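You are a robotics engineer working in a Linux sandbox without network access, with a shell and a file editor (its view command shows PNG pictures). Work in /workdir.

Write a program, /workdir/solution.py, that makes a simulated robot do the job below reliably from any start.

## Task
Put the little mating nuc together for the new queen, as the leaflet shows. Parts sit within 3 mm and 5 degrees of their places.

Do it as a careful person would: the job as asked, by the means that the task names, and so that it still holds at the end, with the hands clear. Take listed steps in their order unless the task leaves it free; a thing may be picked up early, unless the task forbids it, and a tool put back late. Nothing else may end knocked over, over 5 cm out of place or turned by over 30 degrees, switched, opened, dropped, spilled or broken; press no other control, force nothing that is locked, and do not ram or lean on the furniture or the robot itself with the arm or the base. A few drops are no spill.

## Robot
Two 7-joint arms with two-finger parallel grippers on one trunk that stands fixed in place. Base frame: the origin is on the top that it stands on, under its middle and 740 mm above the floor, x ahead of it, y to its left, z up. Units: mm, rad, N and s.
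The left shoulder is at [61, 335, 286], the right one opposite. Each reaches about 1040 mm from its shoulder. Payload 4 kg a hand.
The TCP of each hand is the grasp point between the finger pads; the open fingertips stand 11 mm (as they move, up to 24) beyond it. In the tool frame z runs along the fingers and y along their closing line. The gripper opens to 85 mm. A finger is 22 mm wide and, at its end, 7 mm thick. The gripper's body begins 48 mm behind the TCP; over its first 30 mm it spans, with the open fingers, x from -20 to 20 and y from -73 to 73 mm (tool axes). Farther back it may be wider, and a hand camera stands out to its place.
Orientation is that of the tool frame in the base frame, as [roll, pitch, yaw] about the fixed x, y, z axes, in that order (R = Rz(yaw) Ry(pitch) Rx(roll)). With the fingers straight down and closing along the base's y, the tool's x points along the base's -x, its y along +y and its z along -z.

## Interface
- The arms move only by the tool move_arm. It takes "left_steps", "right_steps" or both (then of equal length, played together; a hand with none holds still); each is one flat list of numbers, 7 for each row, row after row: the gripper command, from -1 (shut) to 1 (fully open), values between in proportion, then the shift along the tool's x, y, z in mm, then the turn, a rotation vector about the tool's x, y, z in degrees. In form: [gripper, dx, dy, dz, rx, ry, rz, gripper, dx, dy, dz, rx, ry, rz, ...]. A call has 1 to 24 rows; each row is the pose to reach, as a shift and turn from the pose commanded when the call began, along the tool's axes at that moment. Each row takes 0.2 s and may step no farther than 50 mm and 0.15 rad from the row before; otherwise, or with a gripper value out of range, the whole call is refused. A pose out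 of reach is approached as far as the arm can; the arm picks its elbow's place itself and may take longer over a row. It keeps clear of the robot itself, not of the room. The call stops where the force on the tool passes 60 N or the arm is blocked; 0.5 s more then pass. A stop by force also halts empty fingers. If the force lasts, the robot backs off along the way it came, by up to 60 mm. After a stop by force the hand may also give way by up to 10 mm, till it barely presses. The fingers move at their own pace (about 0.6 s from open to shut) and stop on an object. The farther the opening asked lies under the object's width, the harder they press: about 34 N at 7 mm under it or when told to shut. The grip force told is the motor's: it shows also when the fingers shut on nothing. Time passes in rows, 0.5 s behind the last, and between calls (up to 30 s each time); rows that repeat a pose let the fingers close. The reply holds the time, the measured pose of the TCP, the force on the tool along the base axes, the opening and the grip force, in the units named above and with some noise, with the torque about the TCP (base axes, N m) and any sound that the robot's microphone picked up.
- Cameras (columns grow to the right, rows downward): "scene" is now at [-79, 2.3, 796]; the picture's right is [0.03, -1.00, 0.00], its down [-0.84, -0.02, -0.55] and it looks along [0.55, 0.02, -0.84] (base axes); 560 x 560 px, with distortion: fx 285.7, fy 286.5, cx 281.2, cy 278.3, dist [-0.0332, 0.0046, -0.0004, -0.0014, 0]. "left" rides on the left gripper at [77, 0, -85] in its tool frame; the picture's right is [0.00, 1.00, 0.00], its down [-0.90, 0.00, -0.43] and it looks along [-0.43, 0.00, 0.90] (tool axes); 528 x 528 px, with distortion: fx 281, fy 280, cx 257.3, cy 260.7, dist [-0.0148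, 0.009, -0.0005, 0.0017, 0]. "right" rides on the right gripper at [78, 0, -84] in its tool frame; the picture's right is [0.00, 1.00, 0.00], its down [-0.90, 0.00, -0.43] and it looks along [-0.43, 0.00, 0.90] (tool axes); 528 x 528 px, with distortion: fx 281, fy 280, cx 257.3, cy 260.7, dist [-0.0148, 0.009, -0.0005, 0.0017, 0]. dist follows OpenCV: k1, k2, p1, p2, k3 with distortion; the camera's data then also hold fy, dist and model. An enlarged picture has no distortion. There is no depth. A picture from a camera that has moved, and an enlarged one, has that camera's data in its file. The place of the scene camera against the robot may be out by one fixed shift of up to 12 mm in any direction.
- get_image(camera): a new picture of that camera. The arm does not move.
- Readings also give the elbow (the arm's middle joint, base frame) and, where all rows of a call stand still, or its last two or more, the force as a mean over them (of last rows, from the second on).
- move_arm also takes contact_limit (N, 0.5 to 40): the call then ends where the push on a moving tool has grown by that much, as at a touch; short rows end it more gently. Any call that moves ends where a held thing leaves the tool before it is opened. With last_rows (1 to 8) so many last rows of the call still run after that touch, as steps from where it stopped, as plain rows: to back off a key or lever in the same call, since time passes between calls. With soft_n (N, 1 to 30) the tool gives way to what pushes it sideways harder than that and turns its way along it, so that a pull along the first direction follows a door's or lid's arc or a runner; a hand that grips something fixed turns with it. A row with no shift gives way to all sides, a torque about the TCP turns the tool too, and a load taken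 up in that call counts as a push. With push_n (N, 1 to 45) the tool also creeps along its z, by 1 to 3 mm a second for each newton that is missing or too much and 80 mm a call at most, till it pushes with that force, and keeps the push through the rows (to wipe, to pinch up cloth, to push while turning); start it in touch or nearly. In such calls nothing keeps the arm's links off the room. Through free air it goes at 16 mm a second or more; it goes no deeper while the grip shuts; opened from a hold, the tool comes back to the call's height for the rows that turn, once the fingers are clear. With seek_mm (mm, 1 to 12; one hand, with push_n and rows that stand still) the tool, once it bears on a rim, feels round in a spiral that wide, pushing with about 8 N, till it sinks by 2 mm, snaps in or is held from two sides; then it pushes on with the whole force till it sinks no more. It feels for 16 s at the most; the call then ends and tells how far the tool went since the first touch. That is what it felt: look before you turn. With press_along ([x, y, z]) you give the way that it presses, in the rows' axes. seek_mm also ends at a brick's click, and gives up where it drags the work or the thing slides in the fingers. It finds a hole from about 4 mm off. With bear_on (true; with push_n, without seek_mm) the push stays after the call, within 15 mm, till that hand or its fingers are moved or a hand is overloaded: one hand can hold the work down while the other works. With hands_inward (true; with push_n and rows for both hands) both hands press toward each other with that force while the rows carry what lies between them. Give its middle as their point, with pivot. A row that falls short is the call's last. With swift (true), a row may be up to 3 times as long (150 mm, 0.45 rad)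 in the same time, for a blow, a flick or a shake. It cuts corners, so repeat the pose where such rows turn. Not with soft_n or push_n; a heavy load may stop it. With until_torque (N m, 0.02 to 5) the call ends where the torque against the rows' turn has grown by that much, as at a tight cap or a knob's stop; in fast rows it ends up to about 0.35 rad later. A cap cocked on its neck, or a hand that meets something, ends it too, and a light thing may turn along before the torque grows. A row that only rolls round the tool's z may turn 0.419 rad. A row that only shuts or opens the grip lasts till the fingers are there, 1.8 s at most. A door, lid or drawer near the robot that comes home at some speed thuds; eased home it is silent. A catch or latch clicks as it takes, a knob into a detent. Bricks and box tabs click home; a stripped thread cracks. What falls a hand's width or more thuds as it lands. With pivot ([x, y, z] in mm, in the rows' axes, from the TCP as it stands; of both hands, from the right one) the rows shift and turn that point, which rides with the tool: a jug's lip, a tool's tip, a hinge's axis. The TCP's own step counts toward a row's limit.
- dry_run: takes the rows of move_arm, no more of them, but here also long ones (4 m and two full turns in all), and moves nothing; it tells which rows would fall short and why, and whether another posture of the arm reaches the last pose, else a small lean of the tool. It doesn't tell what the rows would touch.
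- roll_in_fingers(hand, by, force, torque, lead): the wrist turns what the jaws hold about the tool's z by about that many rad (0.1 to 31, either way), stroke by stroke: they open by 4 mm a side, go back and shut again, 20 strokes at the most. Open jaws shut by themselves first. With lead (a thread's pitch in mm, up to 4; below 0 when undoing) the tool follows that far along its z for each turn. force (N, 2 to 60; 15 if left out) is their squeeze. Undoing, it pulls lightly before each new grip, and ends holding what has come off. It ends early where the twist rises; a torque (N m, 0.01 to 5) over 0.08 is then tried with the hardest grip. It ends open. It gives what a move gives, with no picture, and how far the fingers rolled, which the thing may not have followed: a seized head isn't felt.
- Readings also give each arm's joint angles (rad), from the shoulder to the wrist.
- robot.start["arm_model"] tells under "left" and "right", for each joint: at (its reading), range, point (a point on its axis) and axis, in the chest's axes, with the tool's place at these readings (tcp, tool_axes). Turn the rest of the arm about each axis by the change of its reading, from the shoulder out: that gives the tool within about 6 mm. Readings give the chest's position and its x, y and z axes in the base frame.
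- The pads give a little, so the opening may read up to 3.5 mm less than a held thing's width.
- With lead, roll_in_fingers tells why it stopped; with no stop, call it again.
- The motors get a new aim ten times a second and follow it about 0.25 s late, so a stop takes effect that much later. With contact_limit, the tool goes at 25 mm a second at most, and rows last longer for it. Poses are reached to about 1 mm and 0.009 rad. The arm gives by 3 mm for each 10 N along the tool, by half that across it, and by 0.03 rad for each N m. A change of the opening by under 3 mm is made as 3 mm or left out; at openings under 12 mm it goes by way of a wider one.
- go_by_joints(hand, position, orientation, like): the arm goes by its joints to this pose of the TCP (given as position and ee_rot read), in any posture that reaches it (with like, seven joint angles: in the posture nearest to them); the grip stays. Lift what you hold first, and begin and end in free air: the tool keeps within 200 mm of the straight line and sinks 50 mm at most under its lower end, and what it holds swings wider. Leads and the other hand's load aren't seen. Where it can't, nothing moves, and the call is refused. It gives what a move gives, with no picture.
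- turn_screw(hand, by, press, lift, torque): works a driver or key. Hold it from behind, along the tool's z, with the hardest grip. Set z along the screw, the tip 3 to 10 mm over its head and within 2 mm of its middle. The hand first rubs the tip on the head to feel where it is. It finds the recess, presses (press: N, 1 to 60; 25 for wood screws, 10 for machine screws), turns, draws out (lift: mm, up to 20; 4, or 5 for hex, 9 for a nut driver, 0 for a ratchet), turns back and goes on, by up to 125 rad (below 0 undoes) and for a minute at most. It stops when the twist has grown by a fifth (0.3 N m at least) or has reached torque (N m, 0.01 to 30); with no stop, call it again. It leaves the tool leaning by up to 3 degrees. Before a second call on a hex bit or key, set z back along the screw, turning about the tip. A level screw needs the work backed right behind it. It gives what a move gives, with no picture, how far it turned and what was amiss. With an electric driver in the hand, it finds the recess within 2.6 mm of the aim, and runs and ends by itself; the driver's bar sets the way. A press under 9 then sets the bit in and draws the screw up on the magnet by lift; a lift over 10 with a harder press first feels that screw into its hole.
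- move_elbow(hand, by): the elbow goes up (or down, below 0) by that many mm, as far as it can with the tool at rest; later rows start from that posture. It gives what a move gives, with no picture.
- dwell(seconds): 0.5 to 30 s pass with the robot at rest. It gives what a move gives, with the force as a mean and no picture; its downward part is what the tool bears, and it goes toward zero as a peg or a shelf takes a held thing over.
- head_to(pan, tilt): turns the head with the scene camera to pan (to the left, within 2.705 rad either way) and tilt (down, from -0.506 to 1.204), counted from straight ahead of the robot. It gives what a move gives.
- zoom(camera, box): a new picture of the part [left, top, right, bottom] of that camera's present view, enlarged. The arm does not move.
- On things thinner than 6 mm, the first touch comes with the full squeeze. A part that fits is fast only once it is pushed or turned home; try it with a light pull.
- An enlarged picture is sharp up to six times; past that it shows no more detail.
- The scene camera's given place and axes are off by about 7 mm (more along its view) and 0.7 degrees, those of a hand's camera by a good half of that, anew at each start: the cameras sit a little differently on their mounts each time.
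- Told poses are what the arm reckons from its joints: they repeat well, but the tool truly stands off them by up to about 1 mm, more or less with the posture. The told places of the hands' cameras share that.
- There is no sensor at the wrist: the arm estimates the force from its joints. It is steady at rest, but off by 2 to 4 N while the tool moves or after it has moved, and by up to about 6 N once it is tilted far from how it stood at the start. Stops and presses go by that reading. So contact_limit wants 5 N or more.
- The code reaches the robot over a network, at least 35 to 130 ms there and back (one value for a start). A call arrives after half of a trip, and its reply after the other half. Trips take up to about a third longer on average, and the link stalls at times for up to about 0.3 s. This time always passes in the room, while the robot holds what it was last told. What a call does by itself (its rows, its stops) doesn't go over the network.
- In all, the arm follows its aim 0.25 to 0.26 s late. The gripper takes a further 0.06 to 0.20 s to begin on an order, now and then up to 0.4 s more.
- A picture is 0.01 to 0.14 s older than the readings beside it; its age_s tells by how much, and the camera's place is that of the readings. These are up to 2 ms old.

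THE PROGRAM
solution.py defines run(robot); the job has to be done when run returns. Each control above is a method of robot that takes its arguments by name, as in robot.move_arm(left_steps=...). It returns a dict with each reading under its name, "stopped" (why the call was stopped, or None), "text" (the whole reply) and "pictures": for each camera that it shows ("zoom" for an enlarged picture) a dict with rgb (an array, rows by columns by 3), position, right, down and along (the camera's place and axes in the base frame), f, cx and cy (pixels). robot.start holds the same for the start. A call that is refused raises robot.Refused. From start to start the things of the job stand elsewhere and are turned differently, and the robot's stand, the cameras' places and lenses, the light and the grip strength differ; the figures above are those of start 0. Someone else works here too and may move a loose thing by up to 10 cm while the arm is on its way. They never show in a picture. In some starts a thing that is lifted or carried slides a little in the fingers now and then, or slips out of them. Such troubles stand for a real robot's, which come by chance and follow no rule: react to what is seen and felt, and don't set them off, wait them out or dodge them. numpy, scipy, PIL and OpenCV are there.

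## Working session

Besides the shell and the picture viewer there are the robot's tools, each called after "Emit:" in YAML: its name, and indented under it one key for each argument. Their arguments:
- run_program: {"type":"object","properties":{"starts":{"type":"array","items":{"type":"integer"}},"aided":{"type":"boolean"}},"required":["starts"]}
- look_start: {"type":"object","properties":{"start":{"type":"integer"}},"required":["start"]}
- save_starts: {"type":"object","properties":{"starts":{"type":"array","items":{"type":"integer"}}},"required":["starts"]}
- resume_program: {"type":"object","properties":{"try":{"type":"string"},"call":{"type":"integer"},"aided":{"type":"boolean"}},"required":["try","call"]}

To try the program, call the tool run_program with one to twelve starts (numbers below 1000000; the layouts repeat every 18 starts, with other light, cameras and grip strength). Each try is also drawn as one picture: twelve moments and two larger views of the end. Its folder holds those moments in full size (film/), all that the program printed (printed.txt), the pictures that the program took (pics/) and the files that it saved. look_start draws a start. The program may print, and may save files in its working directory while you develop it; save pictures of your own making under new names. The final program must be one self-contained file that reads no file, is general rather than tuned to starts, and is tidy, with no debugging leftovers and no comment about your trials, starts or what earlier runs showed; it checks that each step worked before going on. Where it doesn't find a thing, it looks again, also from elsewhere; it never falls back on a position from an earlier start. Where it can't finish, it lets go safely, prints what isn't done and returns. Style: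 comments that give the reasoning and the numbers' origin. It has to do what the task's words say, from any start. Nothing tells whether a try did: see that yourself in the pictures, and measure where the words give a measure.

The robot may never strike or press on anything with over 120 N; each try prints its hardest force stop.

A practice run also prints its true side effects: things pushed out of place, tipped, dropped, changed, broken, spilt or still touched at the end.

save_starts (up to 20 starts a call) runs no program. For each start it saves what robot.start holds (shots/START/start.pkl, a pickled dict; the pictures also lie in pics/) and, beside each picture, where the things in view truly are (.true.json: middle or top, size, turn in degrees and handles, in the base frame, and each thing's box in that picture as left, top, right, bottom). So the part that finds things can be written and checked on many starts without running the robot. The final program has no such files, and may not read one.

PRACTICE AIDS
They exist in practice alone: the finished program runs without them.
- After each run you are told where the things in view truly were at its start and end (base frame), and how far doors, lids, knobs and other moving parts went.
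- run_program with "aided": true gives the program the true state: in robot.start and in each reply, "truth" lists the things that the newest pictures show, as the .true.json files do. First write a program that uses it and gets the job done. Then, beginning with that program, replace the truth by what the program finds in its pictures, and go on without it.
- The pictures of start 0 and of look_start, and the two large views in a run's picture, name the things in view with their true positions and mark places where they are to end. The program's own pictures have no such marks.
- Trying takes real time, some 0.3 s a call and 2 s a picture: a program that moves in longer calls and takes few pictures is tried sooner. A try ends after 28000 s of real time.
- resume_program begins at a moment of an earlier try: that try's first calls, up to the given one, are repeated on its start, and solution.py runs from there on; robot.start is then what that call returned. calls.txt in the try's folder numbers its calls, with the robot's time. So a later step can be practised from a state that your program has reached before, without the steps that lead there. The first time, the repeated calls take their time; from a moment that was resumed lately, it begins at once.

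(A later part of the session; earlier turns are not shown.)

```bash
cd /workdir && cat src/00_head.py src/a_geo.py src/b_parts.py
```

```text
import heapq
import itertools
from contextlib import contextmanager
from functools import cached_property, lru_cache

import cv2
import numpy as np
from scipy.spatial import ConvexHull
from scipy.spatial.transform import Rotation


# ---------------------------------------------------------------- poses (4 x 4 matrices, mm)

EX, EY, EZ = np.eye(3)
RANDOM = np.random.default_rng(1)


def unit(v):
    v = np.asarray(v, float)
    return v / (np.linalg.norm(v, axis=-1, keepdims=True) + 1e-12)


def pose(p=(0, 0, 0), R=None):
    T = np.eye(4)
    T[:3, 3] = p
    if R is not None:
        T[:3, :3] = R
    return T


def rot(vector):
    return cv2.Rodrigues(np.asarray(vector, float))[0]


def rotvec(R):
    return Rotation.from_matrix(R[:3, :3]).as_rotvec()


def turn(axis, degrees):
    return pose(R=rot(unit(axis) * np.radians(degrees)))


def shift(x=0.0, y=0.0, z=0.0):
    return pose((x, y, z))


def inv(T):
    return pose(-T[:3, :3].T @ T[:3, 3], T[:3, :3].T)


def apply(T, points):
    return np.asarray(points) @ T[:3, :3].T + T[:3, 3]


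def angle(A, B):
    """Degrees between the orientations of two poses."""
    return np.degrees(np.arccos(np.clip((np.sum(A[:3, :3] * B[:3, :3]) - 1) / 2, -1, 1)))


def apart(A, B):
    return np.linalg.norm(A[:3, 3] - B[:3, 3])


def heading(T):
    return np.degrees(np.arctan2(T[1, 0], T[0, 0]))


def tilt(T):
    return np.degrees(np.arccos(np.clip(T[2, 2], -1, 1)))


def nudged(T, step):
    """T shifted by step[:3] and turned about its own origin by step[3:], both in the parent's axes."""
    return pose(T[:3, 3] + step[:3], rot(step[3:]) @ T[:3, :3])


def step_between(A, B):
    return np.concatenate([B[:3, 3] - A[:3, 3], rotvec(B[:3, :3] @ A[:3, :3].T)])


def even_directions(count):
    z, a = 1 - (2 * np.arange(count) + 1) / count, np.arange(count) * np.pi * (3 - np.sqrt(5))
    return np.c_[np.sqrt(1 - z * z) * np.cos(a), np.sqrt(1 - z * z) * np.sin(a), z]


DIRECTIONS = even_directions(150)


# ---------------------------------------------------------------- shapes made of convex solids

class Solid:
    """A convex solid between two matching polygons; round ones show no creases along their side."""

    def __init__(self, low, high, colour, round_=False):
        self.low, self.high = np.array(low, float), np.array(high, float)
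        self.colour, self.round = colour, round_
        self.corners = np.vstack([self.low, self.high])
        middle = self.corners.mean(0)
        anchors = np.vstack([self.low, self.low[:1], self.high[:1]])
        cap = np.cross(self.low[1] - self.low[0], self.low[2] - self.low[1])
        normals = unit(np.vstack([np.cross(np.roll(self.low, -1, 0) - self.low, self.high - self.low), cap, cap]))
        self.normals = normals * np.sign(np.sum(normals * (anchors - middle), 1))[:, None]
        self.offsets = np.sum(self.normals * anchors, 1)

    def edges(self):
        """Each edge as (start, end, normal of one face, normal of the other, is it a crease)."""
        n, N = len(self.low), self.normals
        for i in range(n):
            j = (i + 1) % n
            yield self.low[i], self.low[j], N[i], N[n], True
            yield self.high[i], self.high[j], N[i], N[n + 1], True
            yield self.low[i], self.high[i], N[i], N[i - 1], not self.round

    def skin(self, gap):
        """Points spread over the faces, about gap apart, and the normal at each."""
        def spread(length):
            count = max(1, int(round(length / gap)))
            return (np.arange(count) + 0.5) / count

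        n, points, normals = len(self.low), [], []
        for i in range(n):
            a, b, c, d = self.low[i], self.low[(i + 1) % n], self.high[i], self.high[(i + 1) % n]
            side = np.linalg.norm(b - a)
            if self.round and i % max(1, int(gap / side)):
                continue
            for u in spread(side):
                for v in spread(np.linalg.norm(c - a)):
                    points.append((a + u * (b - a)) * (1 - v) + (c + u * (d - c)) * v)
                    normals.append(self.normals[i])
        for ring, normal in ((self.low, self.normals[n]), (self.high, self.normals[n + 1])):
            e1 = unit(ring[1] - ring[0])
            e2 = np.cross(normal, e1)
            u, v = (ring - ring[0]) @ e1, (ring - ring[0]) @ e2
            for a in u.min() + spread(np.ptp(u)) * np.ptp(u):
                for b in v.min() + spread(np.ptp(v)) * np.ptp(v):
                    p = ring[0] + a * e1 + b * e2
                    if np.all(self.normals @ p - self.offsets < 1e-6):
                        points.append(p)
                        normals.append(normal)
        return np.array(points), np.array(normals)


def box(x0, x1, y0, y1, z0, z1, colour=None):
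    ring = [(x0, y0), (x1, y0), (x1, y1), (x0, y1)]
    return Solid([(x, y, z0) for x, y in ring], [(x, y, z1) for x, y in ring], colour)


def cone(r0, r1, z0, z1, colour=None, x=0.0, y=0.0, sides=24):
    a = np.arange(sides) * 2 * np.pi / sides
    low, high = ([(x + r * np.cos(t), y + r * np.sin(t), z) for t in a] for r, z in ((r0, z0), (r1, z1)))
    return Solid(low, high, colour, round_=True)


class Shape:
    """A union of solids, with sample points along its edges and over its skin."""

    def __init__(self, solids, gap=3.0, holes=(), clear=False):
        self.solids, self.gap, self.holes, self.clear = solids, gap, holes, clear
        self.normals = np.vstack([s.normals for s in solids]).astype(np.float32)
        self.offsets = np.concatenate([s.offsets for s in solids]).astype(np.float32)
        self.firsts = np.cumsum([0] + [len(s.offsets) for s in solids[:-1]])
        self.corners = np.vstack([s.corners for s in solids])
        self.low, self.high = self.corners.min(0), self.corners.max(0)
        self.middle = (self.low + self.high) / 2
        self.radius = np.linalg.norm(self.corners - self.middle, axis=1).max()

    def distances(self, points):
        """For each point and solid: how far outside the point is (a lower bound; below 0 inside)."""
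        return np.maximum.reduceat(points.astype(np.float32) @ self.normals.T - self.offsets, self.firsts, axis=1)

    def distance(self, points):
        return self.distances(points).min(1)

    def entries(self, starts, ends, inset=0.0):
        """For each line and solid: at which share of the line it enters the solid, or inf."""
        first = np.atleast_2d(starts).astype(np.float32) @ self.normals.T - self.offsets + np.float32(inset)
        rate = ends.astype(np.float32) @ self.normals.T - self.offsets + np.float32(inset) - first
        rate[np.abs(rate) < 1e-6] = 1e-6
        cross = -first / rate
        enter = np.maximum(np.maximum.reduceat(np.where(rate < 0, cross, 0), self.firsts, axis=1), 0)
        leave = np.minimum(np.minimum.reduceat(np.where(rate > 0, cross, 1), self.firsts, axis=1), 1)
        return np.where(enter < leave, enter, np.inf)

    def hides(self, eye, points, inset=0.15):
        """Which of the points does the shape hide from the eye?"""
        return self.entries(eye, points, inset).min(1) < np.inf

    def colour_on(self, starts, ends):
        """The number of the first colour that each line meets, or -1."""
        entries = self.entries(starts, ends)
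        numbers = np.array([COLOUR_NUMBER[s.colour] for s in self.solids])
        return np.where(entries.min(1) < np.inf, numbers[entries.argmin(1)], -1)

    @cached_property
    def edges(self):
        """Samples along the edges, without the seams where solids of one colour join."""
        rows = []
        for solid in self.solids:
            for a, b, n1, n2, crease in solid.edges():
                count = max(1, int(round(np.linalg.norm(b - a) / self.gap)))
                rows += [(a + (k + 0.5) / count * (b - a), unit(b - a), n1, n2, crease, solid.colour)
                         for k in range(count)]
        points, along, n1, n2, crease, colour = (np.array(c) for c in zip(*rows))
        alike = colour[:, None] == np.array([s.colour for s in self.solids])
        keep = self.distance(points) > -0.05
        for side in (n1 - 0.5 * n2, n2 - 0.5 * n1):
            keep &= ~np.any((self.distances(points + 0.3 * side) < 0) & alike, axis=1) | ~crease
        edges = dict(points=points[keep], along=along[keep], n1=n1[keep], n2=n2[keep], crease=crease[keep],
                     colour=colour[keep])
        for x, y, z, r in self.holes:
            a = np.linspace(0, 2 * np.pi, int(4 * np.pi * r / self.gap), endpoint=False)
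            out = np.c_[np.cos(a), np.sin(a), 0 * a]
            ring = dict(points=(x, y, z) + r * out, along=np.cross(EZ, out), n1=np.tile(EZ, (len(a), 1)), n2=-out,
                        crease=np.ones(len(a), bool), colour=np.full(len(a), self.solids[0].colour))
            edges = {key: np.concatenate([edges[key], ring[key]]) for key in edges}
        return edges

    @cached_property
    def skin(self):
        """Samples over the faces that are open to the air."""
        parts = [s.skin(2 * self.gap) for s in self.solids]
        points, normals = (np.vstack(c) for c in zip(*parts))
        colour = np.concatenate([[COLOUR_NUMBER[s.colour]] * len(p) for s, (p, _) in zip(self.solids, parts)])
        keep = self.distance(points + 0.3 * normals) > 0
        return dict(points=points[keep], normals=normals[keep], colour=colour[keep])

    @cached_property
    def spots(self):
        """A few skin samples, and how much of the shape's picture each stands for when seen from each direction."""
        pick = RANDOM.permutation(len(self.skin["points"]))[:int(100 + self.radius / 2)]
        points, normals, colour = (self.skin[key][pick] for key in ("points", "normals", "colour"))
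        shares = np.array([np.maximum(normals @ d, 0) * ~self.hides(points + 1000 * d, points) for d in DIRECTIONS])
        return points, colour, (shares / shares.sum(1).max()).astype(np.float32)

    @cached_property
    def hull(self):
        corners = self.corners[ConvexHull(self.corners).vertices]
        return corners[np.unique(np.argmax(DIRECTIONS[::4] @ (corners - self.middle).T, 1))]

    @cached_property
    def probes(self):
        """Points enough to tell whether the shape touches something."""
        edge = self.edges["points"]
        return np.vstack([self.corners, edge[::max(1, len(edge) // 200)]])

    @cached_property
    def rests(self):
        """The turns in which the shape can lie on a flat top."""
        weight = self.skin["points"].mean(0)
        turns = []
        for plane in np.unique(np.round(ConvexHull(self.corners).equations, 4), axis=0):
            R = Rotation.align_vectors([-EZ], [plane[:3]])[0].as_matrix()
            foot = self.corners[self.corners @ plane[:3] + plane[3] > -0.1] @ R.T
            if cv2.pointPolygonTest(cv2.convexHull(foot[:, :2].astype(np.float32)), tuple(R[:2] @ weight), True) > 1:
                turns.append(R)
        return np.array(turns)


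# ---------------------------------------------------------------- the parts
# Sizes in mm, measured in close pictures. Each part's origin is the middle of its underside as it stands in the nuc.

# A colour is: log(red / green) and log(blue / green), both against the board's grey mat, the spread of each, and the
# range of the mean log level from deep shade to full light. "lit" is the same stuff on a face that is open to the sky.
COLOURS = {
    "mat": (0.00, 0.00, 0.045, 0.04, 3.9, 4.95), "rack": (0.33, -0.10, 0.16, 0.09, 2.8, 4.5),
    "blue": (-0.08, 0.06, 0.05, 0.045, 4.2, 5.6), "blue lit": (-0.07, 0.06, 0.04, 0.04, 5.15, 5.6),
    "white": (0.09, -0.02, 0.05, 0.06, 4.6, 5.7), "white lit": (0.09, -0.01, 0.045, 0.04, 5.2, 5.7),
    "paper": (0.12, -0.07, 0.05, 0.07, 4.4, 5.6), "steel": (0.05, -0.02, 0.09, 0.09, 3.9, 5.5),
    "wood": (0.31, -0.33, 0.08, 0.09, 3.7, 5.4), "handle": (0.38, -0.35, 0.06, 0.08, 4.3, 5.3),
    "cork": (0.32, -0.34, 0.06, 0.07, 4.1, 5.3), "fondant": (0.18, -0.23, 0.05, 0.07, 4.0, 5.2),
    "comb": (0.34, -0.88, 0.11, 0.22, 3.6, 5.1), "yellow": (0.25, -1.15, 0.09, 0.32, 3.8, 5.4),
    "red": (1.03, -0.06, 0.22, 0.11, 3.5, 5.2), "green": (-0.50, -0.35, 0.18, 0.10, 3.4, 5.1),
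    "orange": (0.62, -0.85, 0.12, 0.24, 3.9, 5.2), "black": (0.04, 0.03, 0.10, 0.08, 2.0, 4.35),
    "pad": (0.05, -0.02, 0.15, 0.15, 2.0, 5.0),
    "clear": (0.01, 0.02, 0.11, 0.11, 4.5, 5.6),
}
COLOUR_NUMBER = {name: i for i, name in enumerate(COLOURS)}
COLOUR_TABLE = np.array(list(COLOURS.values()), np.float32)

MAT = 9.0  # the top of the board's mat
NOTCHES = (-72, -36, 0)  # along the body, for the frames
GROOVE = 26.1  # for the excluder
CHANNEL = 48  # to either side, on the outer wall, for the slides
FEED_HOLE, CELL_HOLE = 63, -18  # along the crown board


def prism(ring, axis, a, b, colour=None):
    """A polygon, given in the two other axes, drawn out along an axis from a to b."""
    return Solid(np.insert(np.array(ring, float), axis, a, 1), np.insert(np.array(ring, float), axis, b, 1), colour)


def body_shape():
    solids = [box(-94, 94, -54, 54, 0, 12, "wood")]
    for s in (1, -1):
        solids += [box(-108, 108, s * 61, s * 68, 0, 107, "blue"), box(s * 101, s * 108, -61, 61, 0, 107, "blue"),
                   box(-101, 101, s * 54, s * 61, 0, 85, "blue"), box(s * 94, s * 101, -54, 54, 0, 85, "blue"),
                   box(s * 94, s * 101, -61, 61, 85, 99, "wood"),
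                   box(s * CHANNEL - 25, s * CHANNEL + 25, -75.6, -68, 4, 8, "steel")]
        for a, b in zip([-94] + [x + 6.75 for x in NOTCHES], [x - 6.75 for x in NOTCHES] + [94]):
            tooth = [(a, 85), (b, 85), (b, 96), (b - 2 * (b < 94), 99), (a + 2 * (a > -94), 99), (a, 96)]
            solids.append(prism(tooth, 1, s * 54, s * 61, "steel"))
        for k in (1, -1):
            solids += [box(GROOVE + k * 2.25, GROOVE + k * 6.1, s * 48, s * 54, 12, 84.5, "wood"),
                       box(s * CHANNEL + k * 25, s * CHANNEL + k * 29, -75.6, -68, 4, 49, "steel"),
                       box(s * CHANNEL + k * 19, s * CHANNEL + k * 25, -75.6, -72.6, 8, 49, "steel")]
    return Shape(solids, 4)


def board_shape():
    """The board that the parts are laid out on, with its racks."""
    solids = [box(-430, 430, -160, 160, 0, 8.5, "wood"), box(-423, 423, -153, 153, 8.5, MAT, "mat"),
              cone(16.2, 16.2, MAT, 31, "rack", 50, -120), cone(21.2, 21.2, MAT, 31, "rack", 118, -120)]
    for s in (1, -1):
        solids += [box(x + s * 5.2, x + s * 12.2, -122, -28, MAT, 25, "rack") for x in (-175, -233, -291)]
        solids += [box(x - 23, x + 23, -115 + s * 2.2, -115 + s * 10, MAT, 28, "rack") for x in (-95, -20)]
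        solids += [box(-349 + s * 2, -349 + s * 9, -115, -35, MAT, 25, "rack"),
                   box(275 + s * 66.8, 275 + s * 73.2, -143, -33, MAT, 19, "rack")]
    return Shape(solids, 8)


def slide_shape(colour):
    return Shape([box(-24, 24, -1.5, 1.5, 0, 74, colour), box(-7, 7, -22.3, -1.5, 60, 74, colour)], 2)


BODY, BOARD = body_shape(), board_shape()
LEAFLET = Shape([prism([(-96, 1), (-94, 0), (41, 264), (39, 265)], 0, -210, 210, "paper"),
                 box(-210, 210, -96, 96, 0, 2, "paper")], 10)
MAST = Shape([cone(55, 55, 0, 850, x=-15, sides=12)], 30)  # it carries the scene camera
FRAME = Shape([box(-6, 6, -60, 60, 66, 78, "wood"), box(-4, 4, -43, 43, 0, 7, "wood"),
               box(-2, 2, -43, 43, 7, 66, "comb"), *(box(-4, 4, s * 43, s * 48.5, 0, 66, "wood") for s in (1, -1))])
EXCLUDER = Shape([box(-1.5, 1.5, -53, 53, 0, 85, "yellow"), box(-6, 6, -30, 30, 75, 85, "yellow")])
FEEDER = Shape([box(-25, 25, -49, 49, 0, 46, "fondant"), box(-25, 25, -6, 6, 62, 74, "white"),
                *(box(s * 25, s * 28, -52, 52, 0, 74, "white") for s in (1, -1)),
                *(box(-25, 25, s * 49, s * 52, 0, 74, "white") for s in (1, -1))])
RED, GREEN = slide_shape("red"), slide_shape("green")
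CROWN = Shape([box(-100, 100, -60, 60, 0, 3, "clear"), cone(7.5, 7.5, 3, 17, "black", 20)], 4,
              holes=[(CELL_HOLE, 0, 3, 8), (FEED_HOLE, 0, 3, 13)], clear=True)
PLUG = Shape([cone(5, 7.5, 0, 6, "orange"), cone(7.5, 7.5, 6, 19.5, "orange"), cone(12, 12, 19.5, 33, "orange")], 2)
CORK = Shape([cone(11, 12, 0, 9, "cork"), cone(17, 17, 9, 22, "cork")], 2)
ROOF = Shape([box(-115, 115, -75, 75, 0, 32.5, "white"), box(-40, 40, -7, 7, 32.5, 52.5, "handle")], 5)


# ---------------------------------------------------------------- the gripper

def fingertip(opening):
    """How far the fingertips stand beyond the TCP: 11 mm when open, and they swing on links of 57.5 mm."""
    return 11 + np.sqrt(57.5 ** 2 - (37 - (85 - opening) / 2) ** 2) - 44


PADS = Shape([prism([(-11, -27), (11, -27), (11, 8.5), (9.5, 10), (-9.5, 10), (-11, 8.5)], 1, s * 42.5, s * 49, "pad")
              for s in (1, -1)], 1.5)  # of the open gripper, in its tool frame


@lru_cache(None)
def gripper_shape(opening, whole=True):
    """The gripper in its tool frame, as the other hand's camera shows it; not whole: what its own camera sees."""
    w, tip = opening / 2, fingertip(opening)
    solids = []
    for s in (1, -1):
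        for half, ring in ((11, [(0, 0), (6.5, 0), (6.5, -39), (0, -39)]),
                           (8, [(6.5, -7), (12.5, -7), (27, -39), (6.5, -39)]),
                           (14.5, [(0, -39), (27, -39), (33, -52), (33, -60), (0, -60)])):
            solids.append(prism([(s * (w + y), tip + z) for y, z in ring], 0, -half, half))
    swing = 0.68 - 0.8 * opening / 85  # of the 32 mm cranks that drive the fingers
    links = [(w + 33, tip - 60), (38 + 32 * np.cos(swing), -85 + 32 * np.sin(swing)), (45, -103)]
    solids.append(prism(links + [(-y, z) for y, z in links[::-1]], 0, -20, 20))
    if whole:
        solids += [cone(41, 41, -185, -90, sides=12), box(-54, -28, -17, 17, -122, -75),
                   box(38, 96, -21, 21, -122, -77), box(0, 74, -46, 46, -182, -143)]
    return Shape(solids)


@lru_cache(None)
def gripper_probes(opening):
    """Points over the gripper, and the room that each wants: none at the fingers, more where the model is coarse."""
    points, room = [], []
    for i, solid in enumerate(gripper_shape(opening).solids):
        gap, wanted = (4, 0) if i in (0, 3) else (7, 0) if i < 6 else (10, 1) if i == 6 else (22, 8)
        some = [a + (b - a) * np.linspace(0, 1, int(np.linalg.norm(b - a) / gap) + 2)[:-1, None]
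                for a, b, *_ in solid.edges()]
        some = np.vstack(some + [solid.corners, solid.skin(1.5 * gap)[0]])
        points.append(some)
        room.append(np.full(len(some), wanted))
    return np.vstack(points), np.concatenate(room)
```

```bash
cd /workdir && cat src/c_view.py
```

```text
# ---------------------------------------------------------------- pictures, and fitting shapes to their edges

class Thing:
    """A shape and its pose: in the base frame, or in that of its holder, which is a hand's name or another thing."""

    def __init__(self, shape, T=None, holder=None, slack=0):
        self.shape, self.T, self.holder = shape, T, holder
        self.slack = slack  # extra room to keep from it, where its pose is known only roughly

    @property
    def held(self):
        return isinstance(self.holder, str)

    def frame(self, tools=None):
        return tools[self.holder] if self.held else np.eye(4) if self.holder is None else self.holder.T

    def place(self, tools=None):
        return self.frame(tools) @ self.T


class Camera:
    """What is learnt about a camera: how it sits on its mount against what is told, and how it shows the mat."""

    def __init__(self, name):
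        self.name, self.mount, self.cast = name, np.eye(4), np.array([-0.08, -0.04, 0], np.float32)


def sample(image, pixels):
    pixels = pixels.astype(np.float32)
    return cv2.remap(image, pixels[..., 0], pixels[..., 1], cv2.INTER_LINEAR, borderMode=cv2.BORDER_CONSTANT)


def likeness(tints, numbers):
    """How much like the numbered colours these tints are, from 0 to 1."""
    u, v, spread_u, spread_v, low, high = np.moveaxis(COLOUR_TABLE[numbers], -1, 0)
    level = tints[..., 2]
    off = ((tints[..., 0] - u) / spread_u) ** 2 + ((tints[..., 1] - v) / spread_v) ** 2
    off += ((level - np.clip(level, low, high)) / 0.1) ** 2
    return 1 / (1 + (off / 4) ** 2)


def covered(eye, points, things, tools, balls=None, inset=0.15):
    """Which points (base frame) do these things and balls hide from the eye?"""
    way = points - eye

    def passes(centres, radii):
        nearest = np.clip(way @ (centres - eye).T / np.sum(way * way, 1)[:, None], 0, 1)[..., None] * way[:, None]
        return np.any(np.linalg.norm(nearest - (centres - eye), axis=2) < radii, axis=1)

    hidden = np.zeros(len(points), bool) if balls is None else passes(balls[:, :3], balls[:, 3])
    for thing in things:
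        T = thing.place(tools)
        maybe = ~hidden & passes(apply(T, thing.shape.middle[None]), thing.shape.radius)
        if maybe.any() and not thing.shape.clear:
            hidden[maybe] = thing.shape.hides(apply(inv(T), eye), apply(inv(T), points[maybe]), inset)
    return hidden


class View:
    """A picture without distortion, with the hands' poses, their openings and the arms (as balls) at that time."""

    def __init__(self, picture, camera, tools=None, openings=None, balls=None):
        self.camera, self.tools, self.openings, self.balls = camera, tools or {}, openings, balls
        self.f, self.centre = picture["f"], np.array([picture["cx"], picture["cy"]]) - 0.5  # told from a pixel's corner
        self.rgb = np.ascontiguousarray(picture["rgb"])
        if "dist" in picture:
            K = np.array([[self.f, 0, self.centre[0]], [0, picture["fy"], self.centre[1]], [0, 0, 1]])
            square = K.copy()
            square[1, 1] = self.f
            self.rgb = cv2.undistort(self.rgb, K, np.array(picture["dist"], float), None, square)
        axes = np.array([picture["right"], picture["down"], picture["along"]]).T
        self.told = pose(picture["position"], Rotation.from_matrix(axes).as_matrix())
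        self.size = np.array(self.rgb.shape[1::-1])

    @property
    def T(self):
        return self.told @ self.camera.mount

    def project(self, points):
        T = self.T
        local = (points - T[:3, 3]) @ T[:3, :3]
        depth = np.maximum(local[..., 2], 1.0)
        return self.centre + self.f * local[..., :2] / depth[..., None], depth

    def contains(self, pixels):
        return np.all((pixels > 2) & (pixels < self.size - 3), axis=-1)

    def rays(self, pixels):
        local = np.concatenate([(pixels - self.centre) / self.f, np.ones(np.shape(pixels)[:-1] + (1,))], -1)
        return unit(local @ self.T[:3, :3].T)

    @cached_property
    def smooth(self):
        return cv2.GaussianBlur(self.rgb.astype(np.float32), (0, 0), 0.8)

    @cached_property
    def slopes(self):
        """Colour change per pixel, to the right and downward."""
        return cv2.Sobel(self.smooth, -1, 1, 0, scale=1 / 8), cv2.Sobel(self.smooth, -1, 0, 1, scale=1 / 8)

    def tints(self, pixels=None):
        """The colours at these pixels (or at all), in the terms of COLOURS."""
        level = np.log((self.smooth if pixels is None else sample(self.smooth, pixels)) + 8)
        return level @ np.array([[1, 0, 1 / 3], [-1, -1, 1 / 3], [0, 1, 1 / 3]], np.float32) - self.camera.cast

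    def grippers(self):
        return [Thing(gripper_shape(round(self.openings[h]), h != self.camera.name), T) for h, T in self.tools.items()]

    def hidden(self, thing, points, things):
        """Which of a thing's points lie behind one of these things or the robot? The grippers are taken 1 mm larger,
        so that their edges are not mistaken for a part's."""
        eye = self.T[:3, 3]
        if thing.shape is PADS:
            return np.full(len(points), thing.holder != self.camera.name)
        return (covered(eye, points, things, self.tools, self.balls)
                | covered(eye, points, self.grippers(), self.tools, inset=-1.0))

    def outline(self, thing, others):
        """Numbers of the thing's edge samples that this picture can show."""
        edges, T = thing.shape.edges, thing.place(self.tools)
        eye = apply(inv(T), self.T[:3, 3])
        to_eye = unit(eye - edges["points"])
        a, b = np.sum(to_eye * edges["n1"], 1), np.sum(to_eye * edges["n2"], 1)
        shown = (a * b < 0) | (edges["crease"] & (np.minimum(a, b) > 0))
        shown &= np.abs(np.sum(to_eye * edges["along"], 1)) < 0.97
        points = apply(T, edges["points"])
        numbers = np.flatnonzero(shown & self.contains(self.project(points)[0]))
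        return numbers[~self.hidden(thing, points[numbers], list(others)) & ~thing.shape.hides(eye, edges["points"][numbers])]

    def skin_tints(self, thing, others):
        """The tints at the thing's visible skin samples, and the colours that belong there."""
        skin, T = thing.shape.skin, thing.place(self.tools)
        eye = apply(inv(T), self.T[:3, 3])
        points = apply(T, skin["points"])
        pixels = self.project(points)[0]
        facing = np.sum(skin["normals"] * unit(eye - skin["points"]), 1) > 0.15
        numbers = np.flatnonzero(facing & self.contains(pixels))
        numbers = numbers[::len(numbers) // 400 + 1]
        numbers = numbers[~self.hidden(thing, points[numbers], others) & ~thing.shape.hides(eye, skin["points"][numbers])]
        if not len(numbers):
            return np.zeros((0, 3)), numbers
        return self.tints(pixels[numbers, None])[:, 0], skin["colour"][numbers]


class Match:
    """For each visible edge sample of a thing: the picture's four strongest edges that run beside it."""

    def __init__(self, view, thing, others, reach):
        self.view, self.thing = view, thing
        self.numbers = view.outline(thing, others)
        self.count = len(self.numbers)
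        if not self.count:
            return
        edges, T = thing.shape.edges, thing.place(view.tools)
        self.points = edges["points"][self.numbers]
        world = apply(T, self.points)
        self.pixels, depth = view.project(world)
        along = unit(view.project(world + edges["along"][self.numbers] @ T[:3, :3].T)[0] - self.pixels)
        self.across = along[:, ::-1] * (1, -1)
        self.mm = depth / view.f
        half = int(np.clip(reach / np.median(self.mm), 3, 60)) + 1
        line = self.pixels[:, None] + np.arange(-half, half + 1)[None, :, None] * self.across[:, None]
        gx, gy = (sum(sample(g, line + k * along[:, None]) for k in (-1.5, 0, 1.5)) / 3 for g in view.slopes)
        cx, cy = self.across.T[:, :, None, None].astype(np.float32)
        strength = np.linalg.norm(gx * cx + gy * cy, axis=2)
        slanted = np.linalg.norm(gy * cx - gx * cy, axis=2)
        before, here, after = strength[:, :-2], strength[:, 1:-1], strength[:, 2:]
        peaks = np.where((here >= before) & (here > after) & (slanted[:, 1:-1] < 0.6 * here), here, 0)
        peaks /= sample(view.smooth, line[:, 1:-1]).mean(2) + 25  # so that shade hides no edge
        best = np.argsort(-peaks, axis=1)[:, :4]
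        before, here, after, peaks = (np.take_along_axis(a, best, 1) for a in (before, here, after, peaks))
        self.found = best + 1 - half + np.clip((after - before) / (2 * (2 * here - before - after) + 1e-9), -1, 1)
        # A slope of 0.012 a pixel is the grain of the pictures; from about 0.05 on an edge is beyond doubt.
        self.trust = np.clip((peaks - 0.012) / 0.04, 0, 1) * (0.6 + 0.4 * peaks / (peaks[:, :1] + 1e-9))
        self.trust *= 0.1 + 0.9 * self.right_colours(T, depth)

    def right_colours(self, T, depth):
        """An edge counts where the part's colour lies on the part's side, and not beyond its outline."""
        view, shape = self.view, self.thing.shape
        eye, sides = view.T[:3, 3], (2, -2)
        ends = [eye + view.rays(self.pixels + k * self.across) * 3 * depth[:, None] for k in sides]
        wanted = [shape.colour_on(apply(inv(T), eye), apply(inv(T), e))[:, None] for e in ends]
        tints = [view.tints(self.pixels[:, None] + (self.found + k)[..., None] * self.across[:, None]) for k in sides]
        right = np.ones_like(self.found)
        for mine, opposite, tint, beyond in zip(wanted, wanted[::-1], tints, tints[::-1]):
            if shape.clear:  # a clear sheet lightens whatever lies behind it
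                right *= np.where((mine == COLOUR_NUMBER["clear"]) & (opposite < 0), 0.3 + 0.7 * (
                    (tint[..., 2] > beyond[..., 2]) | (beyond[..., 2] > 5.1)), 1)
                continue
            outside = np.where(opposite < 0, 1, 1 - 0.6 * likeness(tint, opposite))
            right *= np.where(mine < 0, outside, 0.15 + 0.85 * likeness(tint, mine))
        return right

    def misses(self, spread):
        """For each sample: mm from the model's edge to the likeliest edge of the picture, and its weight."""
        pixels = self.view.project(apply(self.thing.place(self.view.tools), self.points))[0]
        miss = (self.found - np.sum((pixels - self.pixels) * self.across, 1)[:, None]) * self.mm[:, None]
        spread = np.maximum(spread, 0.8 * self.mm)[:, None]
        weight = self.trust * np.exp(-0.5 * (miss / spread) ** 2)
        pick = np.arange(self.count), weight.argmax(1)
        return miss[pick], weight[pick]

    def gradients(self):
        """How the misses shrink with a step of the thing, and with a step of the camera on its mount."""
        view, thing = self.view, self.thing
        T, C = thing.place(view.tools), view.T
        world = apply(T, self.points)
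        local = (world - C[:3, 3]) @ C[:3, :3]
        g = np.c_[self.across, -np.sum(self.across * local[:, :2], 1) / local[:, 2]]
        of_camera = -np.c_[g, np.cross(local, g)]
        parent = thing.frame(view.tools)[:3, :3]
        g, lever = g @ C[:3, :3].T @ parent, (world - apply(T, thing.shape.middle)) @ parent
        return np.c_[g, np.cross(lever, g)], of_camera


def fit(views, things, others=(), reaches=(6, 3, 1.5), priors=None, cameras=()):
    """Move the things, and the given cameras on their mounts, till the shapes' edges lie on the pictures' edges.

    reaches: how far off (mm) edges are sought, round by round. priors: for a thing, the pose that is expected and six
    standard deviations (mm and rad, about its middle).
    """
    priors = priors or {}
    size = 6 * (len(things) + len(cameras))
    middles = [pose(t.shape.middle) for t in things]
    for reach in reaches:
        matches = [(i, Match(view, thing, [t for t in (*things, *others) if t is not thing], reach))
                   for view in views for i, thing in enumerate(things)]
        for spread in reach * np.array([0.6, 0.45, 0.3, 0.2]):
            H, b = np.zeros((size, size)), np.zeros(size)
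            for i, match in matches:
                if not match.count:
                    continue
                miss, weight = match.misses(spread)
                J = np.zeros((match.count, size))
                J[:, 6 * i:6 * i + 6], of_camera = match.gradients()
                if match.view.camera in cameras:
                    k = 6 * (len(things) + cameras.index(match.view.camera))
                    J[:, k:k + 6] = of_camera
                # Neighbouring samples err together, so each counts for less than its own precision.
                weight = weight / (0.3 + 2 * match.mm + spread) ** 2
                H += J.T @ (J * weight[:, None])
                b += J.T @ (weight * miss)
            pulls = [(step_between(t.T @ m, priors[t][0] @ m), priors[t][1]) if t in priors
                     else (np.zeros(6), [10] * 3 + [0.2] * 3) for t, m in zip(things, middles)]
            # The task tells how far off the cameras are: about 4 mm and 0.4 degrees, the scene camera more.
            pulls += [(step_between(c.mount, np.eye(4)), np.repeat((12, 0.012) if c.name == "scene" else (6, 0.005), 3))
                      for c in cameras]
            for i, (pull, sigma) in enumerate(pulls):
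                block = np.arange(6 * i, 6 * i + 6)
                H[block, block] += 1 / np.square(sigma)
                b[block] += pull / np.square(sigma)
            steps = np.linalg.solve(H, b).reshape(-1, 6)
            for thing, middle, step in zip(things, middles, steps):
                thing.T = nudged(thing.T @ middle, step) @ inv(middle)
            for camera, step in zip(cameras, steps[len(things):]):
                camera.mount = camera.mount @ pose(step[:3], rot(step[3:]))


def agreement(views, thing, others=(), within=0.8):
    """How well the pictures bear a thing out, from 0 to 1: the share of its edge that is found (within so many mm)
    times the share of its skin that has the right colour. Ten samples' worth of doubt is added to each."""
    others = [t for t in others if t is not thing]
    matches = [Match(view, thing, others, 2 * within) for view in views]
    found = np.concatenate([m.misses(within)[1] for m in matches if m.count] + [np.zeros(10)])
    like = np.concatenate([likeness(*view.skin_tints(thing, others)) for view in views] + [np.full(10, 0.5)])
    return found.mean() * like.mean()
```

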